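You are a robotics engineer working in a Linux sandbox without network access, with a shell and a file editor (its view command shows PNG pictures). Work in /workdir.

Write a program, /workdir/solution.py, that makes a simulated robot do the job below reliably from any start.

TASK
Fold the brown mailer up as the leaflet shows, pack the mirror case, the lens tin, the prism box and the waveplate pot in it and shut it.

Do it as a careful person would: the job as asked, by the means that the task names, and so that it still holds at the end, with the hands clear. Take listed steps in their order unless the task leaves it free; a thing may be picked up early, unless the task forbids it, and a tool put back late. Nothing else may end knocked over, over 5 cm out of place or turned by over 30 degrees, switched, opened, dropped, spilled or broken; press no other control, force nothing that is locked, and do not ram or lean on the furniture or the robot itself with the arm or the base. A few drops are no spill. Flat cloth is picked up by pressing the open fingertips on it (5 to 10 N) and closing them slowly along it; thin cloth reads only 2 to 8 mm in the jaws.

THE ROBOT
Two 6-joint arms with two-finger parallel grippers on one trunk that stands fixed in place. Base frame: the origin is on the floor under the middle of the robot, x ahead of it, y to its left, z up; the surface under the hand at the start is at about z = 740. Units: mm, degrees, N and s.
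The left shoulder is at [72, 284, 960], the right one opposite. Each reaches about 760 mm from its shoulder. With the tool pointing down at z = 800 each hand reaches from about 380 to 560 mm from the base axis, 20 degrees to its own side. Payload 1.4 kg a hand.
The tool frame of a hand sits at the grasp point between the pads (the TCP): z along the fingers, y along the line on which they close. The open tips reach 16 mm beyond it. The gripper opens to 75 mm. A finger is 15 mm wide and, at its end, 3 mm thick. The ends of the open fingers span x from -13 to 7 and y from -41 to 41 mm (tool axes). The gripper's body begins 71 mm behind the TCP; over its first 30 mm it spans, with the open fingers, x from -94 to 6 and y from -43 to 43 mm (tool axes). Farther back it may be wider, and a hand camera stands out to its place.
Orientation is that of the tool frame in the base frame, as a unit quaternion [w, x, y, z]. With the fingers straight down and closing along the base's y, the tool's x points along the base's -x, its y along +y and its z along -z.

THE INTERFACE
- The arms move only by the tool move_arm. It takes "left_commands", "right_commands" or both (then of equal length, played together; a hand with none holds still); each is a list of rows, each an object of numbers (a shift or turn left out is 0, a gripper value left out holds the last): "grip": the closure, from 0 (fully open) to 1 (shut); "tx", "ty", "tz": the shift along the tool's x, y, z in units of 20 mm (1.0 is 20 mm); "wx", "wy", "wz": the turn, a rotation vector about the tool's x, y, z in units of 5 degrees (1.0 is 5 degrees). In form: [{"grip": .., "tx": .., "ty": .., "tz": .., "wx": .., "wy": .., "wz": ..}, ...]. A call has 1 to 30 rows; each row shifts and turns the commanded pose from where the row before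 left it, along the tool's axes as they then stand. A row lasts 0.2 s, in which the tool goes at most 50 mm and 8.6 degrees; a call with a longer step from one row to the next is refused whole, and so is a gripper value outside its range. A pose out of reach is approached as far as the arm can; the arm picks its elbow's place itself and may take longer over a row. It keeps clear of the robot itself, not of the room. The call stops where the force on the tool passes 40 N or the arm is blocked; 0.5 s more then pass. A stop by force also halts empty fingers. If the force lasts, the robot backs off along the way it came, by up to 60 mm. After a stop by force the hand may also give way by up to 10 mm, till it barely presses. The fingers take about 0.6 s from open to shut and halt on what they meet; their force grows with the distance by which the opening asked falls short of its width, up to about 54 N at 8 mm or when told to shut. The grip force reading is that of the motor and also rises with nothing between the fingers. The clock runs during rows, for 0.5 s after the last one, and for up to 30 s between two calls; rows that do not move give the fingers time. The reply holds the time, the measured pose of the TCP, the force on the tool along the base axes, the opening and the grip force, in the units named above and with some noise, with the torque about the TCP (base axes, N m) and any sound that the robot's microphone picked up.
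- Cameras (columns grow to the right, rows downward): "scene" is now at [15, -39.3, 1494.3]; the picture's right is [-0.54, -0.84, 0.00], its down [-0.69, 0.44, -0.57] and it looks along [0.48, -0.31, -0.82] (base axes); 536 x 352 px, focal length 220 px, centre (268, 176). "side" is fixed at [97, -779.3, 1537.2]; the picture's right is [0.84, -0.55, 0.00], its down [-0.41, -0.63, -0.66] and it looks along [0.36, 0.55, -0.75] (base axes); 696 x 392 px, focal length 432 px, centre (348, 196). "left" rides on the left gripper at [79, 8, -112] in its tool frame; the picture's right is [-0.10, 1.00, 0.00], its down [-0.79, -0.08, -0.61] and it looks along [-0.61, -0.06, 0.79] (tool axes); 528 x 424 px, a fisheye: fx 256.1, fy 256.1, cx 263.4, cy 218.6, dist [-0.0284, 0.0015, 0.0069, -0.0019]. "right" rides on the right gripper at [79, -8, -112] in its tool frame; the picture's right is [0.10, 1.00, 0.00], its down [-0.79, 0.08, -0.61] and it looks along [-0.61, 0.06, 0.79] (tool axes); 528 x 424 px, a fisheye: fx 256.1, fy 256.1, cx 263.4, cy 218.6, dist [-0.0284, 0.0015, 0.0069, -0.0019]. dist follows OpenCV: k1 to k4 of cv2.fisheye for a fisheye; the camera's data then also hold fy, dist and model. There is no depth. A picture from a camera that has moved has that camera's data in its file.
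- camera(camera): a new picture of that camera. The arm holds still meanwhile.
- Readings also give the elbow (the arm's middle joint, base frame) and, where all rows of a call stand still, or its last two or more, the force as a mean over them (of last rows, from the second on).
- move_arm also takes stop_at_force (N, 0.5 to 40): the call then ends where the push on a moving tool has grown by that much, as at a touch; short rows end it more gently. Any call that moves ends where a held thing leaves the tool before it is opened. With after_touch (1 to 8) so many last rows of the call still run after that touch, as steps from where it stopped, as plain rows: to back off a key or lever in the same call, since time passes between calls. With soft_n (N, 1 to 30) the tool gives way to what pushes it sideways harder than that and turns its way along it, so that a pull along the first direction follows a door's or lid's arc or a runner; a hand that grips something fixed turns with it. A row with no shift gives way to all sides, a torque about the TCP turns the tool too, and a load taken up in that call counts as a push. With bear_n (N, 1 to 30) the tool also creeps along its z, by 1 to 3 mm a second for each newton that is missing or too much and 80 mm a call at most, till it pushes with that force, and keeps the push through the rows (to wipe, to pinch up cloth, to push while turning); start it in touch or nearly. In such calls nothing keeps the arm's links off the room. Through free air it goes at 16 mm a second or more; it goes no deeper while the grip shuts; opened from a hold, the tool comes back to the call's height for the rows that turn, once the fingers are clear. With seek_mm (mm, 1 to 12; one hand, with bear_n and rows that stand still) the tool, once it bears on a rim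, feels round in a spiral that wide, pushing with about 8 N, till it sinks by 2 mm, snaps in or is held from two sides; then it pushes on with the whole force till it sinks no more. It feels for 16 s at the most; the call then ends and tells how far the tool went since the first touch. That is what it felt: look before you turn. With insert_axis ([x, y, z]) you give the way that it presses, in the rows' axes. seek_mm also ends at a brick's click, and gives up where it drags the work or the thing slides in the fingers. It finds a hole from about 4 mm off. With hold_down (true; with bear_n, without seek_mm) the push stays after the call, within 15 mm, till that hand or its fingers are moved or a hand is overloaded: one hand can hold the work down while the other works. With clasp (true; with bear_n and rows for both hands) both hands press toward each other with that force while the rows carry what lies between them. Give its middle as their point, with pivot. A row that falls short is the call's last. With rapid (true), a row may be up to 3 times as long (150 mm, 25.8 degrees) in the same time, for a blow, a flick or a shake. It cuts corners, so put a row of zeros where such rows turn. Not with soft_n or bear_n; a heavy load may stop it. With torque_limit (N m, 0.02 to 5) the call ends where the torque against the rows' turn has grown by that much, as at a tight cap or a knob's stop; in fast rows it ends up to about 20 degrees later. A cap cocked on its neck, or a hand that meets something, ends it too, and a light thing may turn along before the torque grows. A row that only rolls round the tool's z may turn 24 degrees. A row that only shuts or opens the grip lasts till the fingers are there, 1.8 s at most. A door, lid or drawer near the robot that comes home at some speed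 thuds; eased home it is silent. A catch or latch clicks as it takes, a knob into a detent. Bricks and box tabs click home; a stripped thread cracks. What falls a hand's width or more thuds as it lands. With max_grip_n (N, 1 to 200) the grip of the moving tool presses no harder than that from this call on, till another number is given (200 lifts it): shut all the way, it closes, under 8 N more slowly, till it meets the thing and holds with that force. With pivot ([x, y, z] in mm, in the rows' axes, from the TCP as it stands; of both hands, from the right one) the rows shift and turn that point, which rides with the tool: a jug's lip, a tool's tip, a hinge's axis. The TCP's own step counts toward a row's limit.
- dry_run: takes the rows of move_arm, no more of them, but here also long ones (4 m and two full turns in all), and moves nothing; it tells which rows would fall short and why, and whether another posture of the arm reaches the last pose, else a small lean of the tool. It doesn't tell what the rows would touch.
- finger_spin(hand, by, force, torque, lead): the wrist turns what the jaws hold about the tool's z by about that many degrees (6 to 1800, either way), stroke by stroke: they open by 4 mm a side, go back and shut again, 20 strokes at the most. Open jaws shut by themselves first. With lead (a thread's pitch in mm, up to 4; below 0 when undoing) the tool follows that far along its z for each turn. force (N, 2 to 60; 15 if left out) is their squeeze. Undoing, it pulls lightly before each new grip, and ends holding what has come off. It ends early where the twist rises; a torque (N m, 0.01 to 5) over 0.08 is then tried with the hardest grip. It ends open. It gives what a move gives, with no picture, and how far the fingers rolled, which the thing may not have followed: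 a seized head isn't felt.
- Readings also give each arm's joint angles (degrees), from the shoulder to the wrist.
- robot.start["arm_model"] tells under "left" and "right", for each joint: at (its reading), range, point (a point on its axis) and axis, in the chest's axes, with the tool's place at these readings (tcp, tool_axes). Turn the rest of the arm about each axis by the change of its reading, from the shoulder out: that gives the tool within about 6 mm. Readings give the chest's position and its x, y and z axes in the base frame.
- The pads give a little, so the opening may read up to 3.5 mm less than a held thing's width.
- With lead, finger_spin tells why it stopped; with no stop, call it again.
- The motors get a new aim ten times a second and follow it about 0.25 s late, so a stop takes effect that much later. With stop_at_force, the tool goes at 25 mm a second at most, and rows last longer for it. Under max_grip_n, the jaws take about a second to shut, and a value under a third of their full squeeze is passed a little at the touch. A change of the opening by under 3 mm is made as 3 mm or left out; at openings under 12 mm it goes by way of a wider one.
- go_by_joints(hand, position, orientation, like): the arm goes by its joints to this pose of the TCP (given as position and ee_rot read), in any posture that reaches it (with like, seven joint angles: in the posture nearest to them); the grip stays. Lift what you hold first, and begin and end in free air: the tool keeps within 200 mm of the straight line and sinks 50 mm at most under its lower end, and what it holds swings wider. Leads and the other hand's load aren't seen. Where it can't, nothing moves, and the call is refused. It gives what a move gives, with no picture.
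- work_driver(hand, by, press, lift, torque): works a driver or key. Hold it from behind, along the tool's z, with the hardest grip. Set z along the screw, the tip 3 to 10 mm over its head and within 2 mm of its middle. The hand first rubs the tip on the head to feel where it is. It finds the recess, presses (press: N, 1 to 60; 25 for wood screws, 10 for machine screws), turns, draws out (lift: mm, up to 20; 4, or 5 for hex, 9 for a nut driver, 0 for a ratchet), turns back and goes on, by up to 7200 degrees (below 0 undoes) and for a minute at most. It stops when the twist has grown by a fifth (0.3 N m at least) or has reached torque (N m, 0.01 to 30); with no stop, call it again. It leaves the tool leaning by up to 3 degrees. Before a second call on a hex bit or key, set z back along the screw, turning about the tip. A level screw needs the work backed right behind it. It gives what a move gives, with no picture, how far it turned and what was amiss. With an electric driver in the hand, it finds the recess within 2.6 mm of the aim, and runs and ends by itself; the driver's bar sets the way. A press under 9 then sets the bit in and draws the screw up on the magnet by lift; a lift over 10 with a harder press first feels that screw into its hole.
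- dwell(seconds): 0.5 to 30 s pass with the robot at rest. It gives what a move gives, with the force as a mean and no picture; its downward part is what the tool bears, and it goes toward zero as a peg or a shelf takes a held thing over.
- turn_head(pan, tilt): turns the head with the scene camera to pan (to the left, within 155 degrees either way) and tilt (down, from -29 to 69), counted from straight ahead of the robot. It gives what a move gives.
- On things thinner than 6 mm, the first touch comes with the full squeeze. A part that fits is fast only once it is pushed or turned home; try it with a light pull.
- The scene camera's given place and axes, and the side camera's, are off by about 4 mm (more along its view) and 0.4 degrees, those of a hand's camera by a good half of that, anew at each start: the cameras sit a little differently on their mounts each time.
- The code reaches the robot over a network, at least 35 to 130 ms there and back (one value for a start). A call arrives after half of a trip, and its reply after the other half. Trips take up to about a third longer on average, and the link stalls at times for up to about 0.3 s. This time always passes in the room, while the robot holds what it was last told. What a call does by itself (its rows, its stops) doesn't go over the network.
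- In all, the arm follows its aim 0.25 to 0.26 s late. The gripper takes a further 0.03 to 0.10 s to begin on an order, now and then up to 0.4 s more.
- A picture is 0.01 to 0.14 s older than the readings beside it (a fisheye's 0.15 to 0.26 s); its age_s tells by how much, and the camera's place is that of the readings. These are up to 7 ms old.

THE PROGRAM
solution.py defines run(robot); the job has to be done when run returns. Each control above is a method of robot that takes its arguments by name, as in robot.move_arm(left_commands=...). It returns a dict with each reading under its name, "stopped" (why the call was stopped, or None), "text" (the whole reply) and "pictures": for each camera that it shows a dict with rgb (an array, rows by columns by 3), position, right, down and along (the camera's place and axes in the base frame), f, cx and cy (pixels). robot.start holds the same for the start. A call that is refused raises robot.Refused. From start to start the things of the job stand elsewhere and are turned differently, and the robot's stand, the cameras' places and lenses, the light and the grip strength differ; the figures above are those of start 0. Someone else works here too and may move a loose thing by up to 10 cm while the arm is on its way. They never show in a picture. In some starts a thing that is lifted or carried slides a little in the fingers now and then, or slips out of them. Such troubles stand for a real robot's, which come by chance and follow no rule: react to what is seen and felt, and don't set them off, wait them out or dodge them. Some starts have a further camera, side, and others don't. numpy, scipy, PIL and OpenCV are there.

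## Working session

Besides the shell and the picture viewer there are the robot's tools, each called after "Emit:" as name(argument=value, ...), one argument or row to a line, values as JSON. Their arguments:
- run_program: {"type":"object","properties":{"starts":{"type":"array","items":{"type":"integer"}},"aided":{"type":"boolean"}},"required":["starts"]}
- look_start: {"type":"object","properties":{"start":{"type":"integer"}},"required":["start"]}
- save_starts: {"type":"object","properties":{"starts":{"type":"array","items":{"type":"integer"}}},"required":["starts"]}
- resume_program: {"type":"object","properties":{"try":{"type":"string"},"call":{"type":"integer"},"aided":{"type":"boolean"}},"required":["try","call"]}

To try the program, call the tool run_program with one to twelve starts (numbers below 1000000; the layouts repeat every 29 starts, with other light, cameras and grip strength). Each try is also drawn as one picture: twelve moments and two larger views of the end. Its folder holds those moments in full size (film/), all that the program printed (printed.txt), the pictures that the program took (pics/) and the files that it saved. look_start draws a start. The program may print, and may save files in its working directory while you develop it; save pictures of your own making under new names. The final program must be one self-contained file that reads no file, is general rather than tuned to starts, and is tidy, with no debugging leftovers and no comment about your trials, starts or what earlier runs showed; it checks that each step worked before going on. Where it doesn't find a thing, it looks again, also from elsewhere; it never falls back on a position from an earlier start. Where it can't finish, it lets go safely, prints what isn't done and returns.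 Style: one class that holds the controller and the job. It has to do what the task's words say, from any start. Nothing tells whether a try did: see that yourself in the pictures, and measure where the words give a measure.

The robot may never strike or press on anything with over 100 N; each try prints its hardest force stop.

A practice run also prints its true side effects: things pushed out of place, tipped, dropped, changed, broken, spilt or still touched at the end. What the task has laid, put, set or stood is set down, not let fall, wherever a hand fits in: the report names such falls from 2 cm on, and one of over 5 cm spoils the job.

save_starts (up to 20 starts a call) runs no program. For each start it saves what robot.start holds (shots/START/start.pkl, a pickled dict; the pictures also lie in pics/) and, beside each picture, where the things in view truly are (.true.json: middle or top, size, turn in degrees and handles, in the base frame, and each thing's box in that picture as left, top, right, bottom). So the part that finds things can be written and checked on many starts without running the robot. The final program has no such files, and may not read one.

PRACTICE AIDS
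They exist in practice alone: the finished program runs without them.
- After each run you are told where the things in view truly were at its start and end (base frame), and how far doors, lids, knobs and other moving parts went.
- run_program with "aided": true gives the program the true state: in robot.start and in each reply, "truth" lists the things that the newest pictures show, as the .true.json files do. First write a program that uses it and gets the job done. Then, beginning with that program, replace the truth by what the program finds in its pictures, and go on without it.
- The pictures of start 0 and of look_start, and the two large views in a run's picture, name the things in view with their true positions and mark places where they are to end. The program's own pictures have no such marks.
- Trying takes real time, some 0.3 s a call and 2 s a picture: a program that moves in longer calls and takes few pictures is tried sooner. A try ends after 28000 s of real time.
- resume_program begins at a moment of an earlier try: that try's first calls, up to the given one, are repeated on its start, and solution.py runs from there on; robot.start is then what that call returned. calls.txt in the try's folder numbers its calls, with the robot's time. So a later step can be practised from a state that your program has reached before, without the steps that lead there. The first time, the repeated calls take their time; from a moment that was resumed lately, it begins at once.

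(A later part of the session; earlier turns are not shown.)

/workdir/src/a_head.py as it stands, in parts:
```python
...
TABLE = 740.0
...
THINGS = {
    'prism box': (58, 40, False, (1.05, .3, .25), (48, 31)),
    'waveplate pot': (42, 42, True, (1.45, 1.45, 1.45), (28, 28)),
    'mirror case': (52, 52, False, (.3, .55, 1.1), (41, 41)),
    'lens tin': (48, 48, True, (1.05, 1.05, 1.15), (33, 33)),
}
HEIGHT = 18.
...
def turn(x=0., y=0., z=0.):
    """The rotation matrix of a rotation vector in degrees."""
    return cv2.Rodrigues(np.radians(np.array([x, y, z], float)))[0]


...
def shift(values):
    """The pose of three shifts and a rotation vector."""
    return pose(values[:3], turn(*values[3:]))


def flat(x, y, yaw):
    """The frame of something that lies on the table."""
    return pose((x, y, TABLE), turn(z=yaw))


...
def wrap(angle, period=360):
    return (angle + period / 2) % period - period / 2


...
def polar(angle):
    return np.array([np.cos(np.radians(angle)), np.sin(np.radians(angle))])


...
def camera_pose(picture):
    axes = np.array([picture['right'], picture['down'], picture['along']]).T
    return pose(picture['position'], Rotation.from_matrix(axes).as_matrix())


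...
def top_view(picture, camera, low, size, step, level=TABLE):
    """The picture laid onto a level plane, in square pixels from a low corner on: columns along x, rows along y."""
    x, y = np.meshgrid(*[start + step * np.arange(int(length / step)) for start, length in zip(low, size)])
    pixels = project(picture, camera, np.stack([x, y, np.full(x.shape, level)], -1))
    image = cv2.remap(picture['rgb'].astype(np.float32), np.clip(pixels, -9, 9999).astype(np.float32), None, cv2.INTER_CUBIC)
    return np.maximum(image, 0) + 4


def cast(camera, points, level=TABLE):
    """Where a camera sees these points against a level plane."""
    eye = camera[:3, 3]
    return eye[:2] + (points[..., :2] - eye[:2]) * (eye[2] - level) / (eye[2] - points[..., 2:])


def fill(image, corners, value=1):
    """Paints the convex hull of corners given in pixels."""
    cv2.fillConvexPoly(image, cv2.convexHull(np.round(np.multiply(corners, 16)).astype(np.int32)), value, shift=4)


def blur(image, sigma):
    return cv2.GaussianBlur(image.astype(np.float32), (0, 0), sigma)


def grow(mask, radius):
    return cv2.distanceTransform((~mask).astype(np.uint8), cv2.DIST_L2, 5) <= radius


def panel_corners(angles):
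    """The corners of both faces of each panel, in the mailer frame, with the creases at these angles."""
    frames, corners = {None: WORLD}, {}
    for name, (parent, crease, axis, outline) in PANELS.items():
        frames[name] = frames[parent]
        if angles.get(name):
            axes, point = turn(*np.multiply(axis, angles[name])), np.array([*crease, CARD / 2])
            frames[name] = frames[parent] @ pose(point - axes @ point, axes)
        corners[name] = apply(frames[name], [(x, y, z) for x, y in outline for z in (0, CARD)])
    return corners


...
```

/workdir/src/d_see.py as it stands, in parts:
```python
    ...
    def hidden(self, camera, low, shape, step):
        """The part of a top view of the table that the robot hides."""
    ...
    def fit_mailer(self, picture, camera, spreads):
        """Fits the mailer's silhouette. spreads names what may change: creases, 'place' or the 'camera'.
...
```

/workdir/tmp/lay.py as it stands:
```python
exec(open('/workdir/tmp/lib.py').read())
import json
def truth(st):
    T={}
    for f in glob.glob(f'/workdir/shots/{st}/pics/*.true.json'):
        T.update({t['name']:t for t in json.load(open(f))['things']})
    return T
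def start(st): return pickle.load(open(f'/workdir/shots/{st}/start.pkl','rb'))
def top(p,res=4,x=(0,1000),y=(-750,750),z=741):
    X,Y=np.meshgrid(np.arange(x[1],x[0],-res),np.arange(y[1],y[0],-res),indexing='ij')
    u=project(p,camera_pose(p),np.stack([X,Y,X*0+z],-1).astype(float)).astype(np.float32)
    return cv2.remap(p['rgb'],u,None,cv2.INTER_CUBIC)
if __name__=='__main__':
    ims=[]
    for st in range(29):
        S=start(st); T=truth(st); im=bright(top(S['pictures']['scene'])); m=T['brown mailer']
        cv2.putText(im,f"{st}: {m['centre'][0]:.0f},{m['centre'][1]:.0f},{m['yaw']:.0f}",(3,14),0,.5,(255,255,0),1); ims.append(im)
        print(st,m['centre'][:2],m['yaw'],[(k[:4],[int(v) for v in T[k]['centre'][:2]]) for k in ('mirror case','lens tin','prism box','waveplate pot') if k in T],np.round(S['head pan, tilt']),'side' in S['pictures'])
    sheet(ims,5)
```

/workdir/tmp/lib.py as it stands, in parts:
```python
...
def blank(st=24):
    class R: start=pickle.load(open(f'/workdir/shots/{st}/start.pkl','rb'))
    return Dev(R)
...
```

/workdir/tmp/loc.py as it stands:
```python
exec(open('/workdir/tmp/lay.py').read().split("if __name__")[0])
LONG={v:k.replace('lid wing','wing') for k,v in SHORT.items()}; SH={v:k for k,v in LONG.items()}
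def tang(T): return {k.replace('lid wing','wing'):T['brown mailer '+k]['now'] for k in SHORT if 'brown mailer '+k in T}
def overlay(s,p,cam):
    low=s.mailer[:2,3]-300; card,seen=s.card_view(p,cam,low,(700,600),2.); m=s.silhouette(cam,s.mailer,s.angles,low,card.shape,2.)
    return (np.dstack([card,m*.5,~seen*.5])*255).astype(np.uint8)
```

```bash
cd /workdir && python3 - <<'EOF'
p='src/a_head.py'; s=open(p).read()
s=s.replace('''def panel_corners''','''def footprint(name, place=(0, 0, 0), margin=0.):
    """Points round a thing that lies at a place [x, y, yaw]."""
    length, width, is_round = THINGS[name][:3]
    if is_round:
        points = (length / 2 + margin) * polar(np.arange(0, 360, 15)).T
    else:
        points = np.array([(1, 1), (-1, 1), (-1, -1), (1, -1)]) * (length / 2 + margin, width / 2 + margin)
    return points @ turn(z=place[2])[:2, :2].T + place[:2]


def thing_template(name, yaw, drift, step):
    """How a thing looks in a top view at the level of its top, as logarithms. Its foot lies off by drift."""
    colour, label = THINGS[name][3:]
    size = int(80 / step) | 1
    image = np.ones((size * 4, size * 4, 3), np.float32)
    top = footprint(name, (0, 0, yaw))
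    label = np.array([(1, 1), (-1, 1), (-1, -1), (1, -1)]) * label / 2 @ turn(z=yaw)[:2, :2].T
    for corners, paint in ((np.r_[top, top + drift], np.minimum(colour, 1.15) * .62), (top, colour),
                           (label, [1.45] * 3), (label * .7, [1.15] * 3)):
        fill(image, corners * 4 / step + size * 2 - .5, np.array(paint, float).tolist())
    return np.log(blur(cv2.resize(image, (size, size), interpolation=cv2.INTER_AREA), 1))


def panel_corners''')
open(p,'w').write(s)
EOF
cat > src/e_things.py <<'EOF'

    # ------------------------------------------------------------------ the things

    @staticmethod
    def match_thing(picture, camera, name, middle, reach, step, taken=(), level=TABLE):
        """The best match for a thing within reach of a middle and away from taken places: score, [x, y, yaw]."""
        low, level = np.subtract(middle, reach + 40), level + HEIGHT
        image = np.log(blur(top_view(picture, camera, low, [2 * reach + 80] * 2, step, level), .7))
        drift = cast(camera, np.array([*middle, level - HEIGHT]), level) - middle
        length, width, is_round = THINGS[name][:3]
        yaws = np.arange(0, 90 if length == width else 180, 15 if is_round or reach > 150 else 5)
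        templates = [thing_template(name, yaw, drift, step) for yaw in yaws]
        scores = np.array([cv2.matchTemplate(image, template, cv2.TM_CCOEFF_NORMED) for template in templates])
        low = low + step * (len(templates[0]) - 1) / 2
        x, y = np.meshgrid(*[start + step * np.arange(count) for start, count in zip(low, scores.shape[:0:-1])])
        allowed = (x > 170) & (x < 780)
        for place in taken:
            allowed &= np.hypot(x - place[0], y - place[1]) > 36
        best = np.array(np.unravel_index((scores * allowed).argmax(), scores.shape))
        peak, between = scores[tuple(best)], np.zeros(3)
        for axis, offset in enumerate(np.eye(3, dtype=int)):
            before, after = (scores[tuple((best + sign * offset) % scores.shape)] for sign in (-1, 1))
            between[axis] = np.clip((after - before) / (2 * max(2 * peak - before - after, 1e-6)), -.5, .5)
        yaw, row, column = best + between
        return peak, np.array([low[0] + step * column, low[1] + step * row, yaw * yaws[1]])

    def match_things(self, picture, camera, names, taken=()):
        """Searches the whole table for these things. Gives the score and the place of each."""
        taken, found = list(taken), {}
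        while len(found) < len(names):
            matches = []
            for name in set(names) - set(found):
                for y in (-350, 350):
                    place = self.match_thing(picture, camera, name, np.array([480, y]), 350, 3., taken)[1]
                    matches.append((*self.match_thing(picture, camera, name, place[:2], 8, 1.5, taken), name))
            score, place, name = max(matches, key=lambda match: match[0])
            found[name] = score, place
            taken.append(place)
        return found
EOF
cat > tmp/t.py <<'EOF'
exec(open('/workdir/tmp/loc.py').read())
import time
for st in range(29):
    s=blank(st); T=truth(st); m=T['brown mailer']; p=s.now['pictures']['scene']; cam=camera_pose(p); s.mailer=flat(*m['centre'][:2],m['yaw'])
    s.fit_mailer(p,cam,{'camera':1}); cam=cam@shift(s.eye_error); t=time.time()
    F=s.match_things(p,cam,list(THINGS)); o=f'{st} {time.time()-t:.1f}s'
    H=s.hidden(cam,np.array([0,-800]),(400,250),4.)
    for n in THINGS:
        sc,pl=F[n]; g=np.r_[T[n]['centre'][:2],T[n]['yaw']]; e=pl-g; e[2]=0 if THINGS[n][2] else wrap(e[2],90 if n[0]=='m' else 180)
        hid=grow(H,5)[int((g[1]+800)/4),int(g[0]/4)]
        other=''
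        if THINGS[n][2]:
            k='lens tin' if n[0]=='w' else 'waveplate pot'; other='/%.2f'%s.match_thing(p,cam,k,g[:2],8,1.5)[0]
        o+=f' | {n[:3]} {sc:.2f}{other} {"H" if hid else ""}'+(f'{e[0]:.0f},{e[1]:.0f},{e[2]:.0f}' if np.hypot(*e[:2])<20 else ' X')
    print(o)
EOF
python3 tmp/t.py
```

```text
0 2.7s | pri 0.84 1,-4,-0 | wav 0.45/0.09 H X | mir 0.87 H-3,-4,1 | len 0.84/0.80 -2,-5,0
1 2.7s | pri 0.89 3,-0,-0 | wav 0.92/0.85 2,1,0 | mir 0.88 -1,-2,0 | len 0.88/0.82 -1,-1,0
2 2.4s | pri 0.89 H3,0,1 | wav 0.56/0.18 H X | mir 0.84 -3,-3,-1 | len 0.87/0.83 -2,-2,0
3 3.2s | pri 0.56 H X | wav 0.88/0.78 1,1,0 | mir 0.84 -1,-1,-0 | len 0.65/0.40 H X
4 2.9s | pri 0.88 2,-0,0 | wav 0.91/0.84 1,1,0 | mir 0.89 -1,-3,-1 | len 0.86/0.83 -2,-0,0
5 2.8s | pri 0.67 H X | wav 0.91/0.84 H1,-1,0 | mir 0.89 H-4,-2,2 | len 0.64/0.45 H X
6 2.6s | pri 0.86 1,-1,1 | wav 0.55/-0.04 H X | mir 0.85 -1,-1,1 | len 0.86/0.81 H-2,-1,0
7 2.5s | pri 0.86 -1,1,1 | wav 0.50/0.06 H X | mir 0.87 2,-1,1 | len 0.83/0.76 2,-1,0
8 2.8s | pri 0.68 H X | wav 0.86/0.81 2,-0,0 | mir 0.87 -2,0,-0 | len 0.72/0.63 H X
9 3.1s | pri 0.67 H X | wav 0.87/0.80 -2,1,0 | mir 0.89 1,-2,-1 | len 0.81/0.75 0,-2,0
10 2.5s | pri 0.87 3,-3,0 | wav 0.50/0.02 H X | mir 0.88 -1,-0,1 | len 0.62/0.18 H X
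11 2.4s | pri 0.88 -2,1,-1 | wav 0.79/0.75 -3,-2,0 | mir 0.61  X | len 0.58/0.22 H X
12 2.5s | pri 0.84 H-1,-2,1 | wav 0.40/-0.00 H X | mir 0.85 3,0,-2 | len 0.77/0.74 2,0,0
13 2.4s | pri 0.86 1,2,-0 | wav 0.86/0.75 -1,2,0 | mir 0.89 H1,-2,-2 | len 0.78/0.71 1,-2,0
14 2.7s | pri 0.89 2,1,-0 | wav 0.91/0.88 1,1,0 | mir 0.87 -0,1,1 | len 0.91/0.86 -0,-0,0
15 2.4s | pri 0.89 3,-2,-0 | wav 0.94/0.84 2,-1,0 | mir 0.75 H X | len 0.74/0.41  X
16 2.2s | pri 0.88 -0,-0,-1 | wav 0.46/0.23 H X | mir 0.64 H X | len 0.79/0.74 1,-0,0
17 2.7s | pri 0.63 H X | wav 0.48/0.15 H X | mir 0.87 -2,-3,0 | len 0.66/-0.07 H X
18 2.4s | pri 0.85 -1,1,-0 | wav 0.59/0.50 H X | mir 0.88 1,-2,0 | len 0.82/0.78 1,-2,0
19 2.9s | pri 0.85 -2,1,-1 | wav 0.90/0.83 -3,2,0 | mir 0.88 3,-2,0 | len 0.87/0.83 4,-1,0
20 2.6s | pri 0.86 -1,0,-0 | wav 0.85/0.78 -4,1,0 | mir 0.88 H2,-1,0 | len 0.89/0.86 1,0,0
21 2.3s | pri 0.87 2,-1,1 | wav 0.53/0.56 H X | mir 0.87 -5,0,1 | len 0.66/0.49 H X
22 2.4s | pri 0.88 -0,0,-1 | wav 0.58/0.19 H X | mir 0.79 H1,-1,1 | len 0.90/0.86 2,-2,0
23 2.8s | pri 0.63 H X | wav 0.93/0.85 2,1,0 | mir 0.62 H X | len 0.92/0.88 -3,-2,0
24 2.3s | pri 0.86 2,-0,0 | wav 0.92/0.85 H1,0,0 | mir 0.70 H X | len 0.86/0.80 1,-0,0
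25 2.3s | pri 0.85 3,-1,-1 | wav 0.86/0.77 -0,1,0 | mir 0.85 -2,-0,0 | len 0.71/0.32 H X
26 2.1s | pri 0.88 -0,-1,-1 | wav 0.87/0.81 -1,0,0 | mir 0.64 H X | len 0.61/0.54 H X
27 2.4s | pri 0.89 3,-0,0 | wav 0.90/0.84 1,1,0 | mir 0.87 -4,-0,-0 | len 0.89/0.82 H-4,0,0
28 2.6s | pri 0.76 0,-0,-1 | wav 0.91/0.84 -1,-0,0 | mir 0.87 0,-0,-0 | len 0.65/-0.08 H X
```

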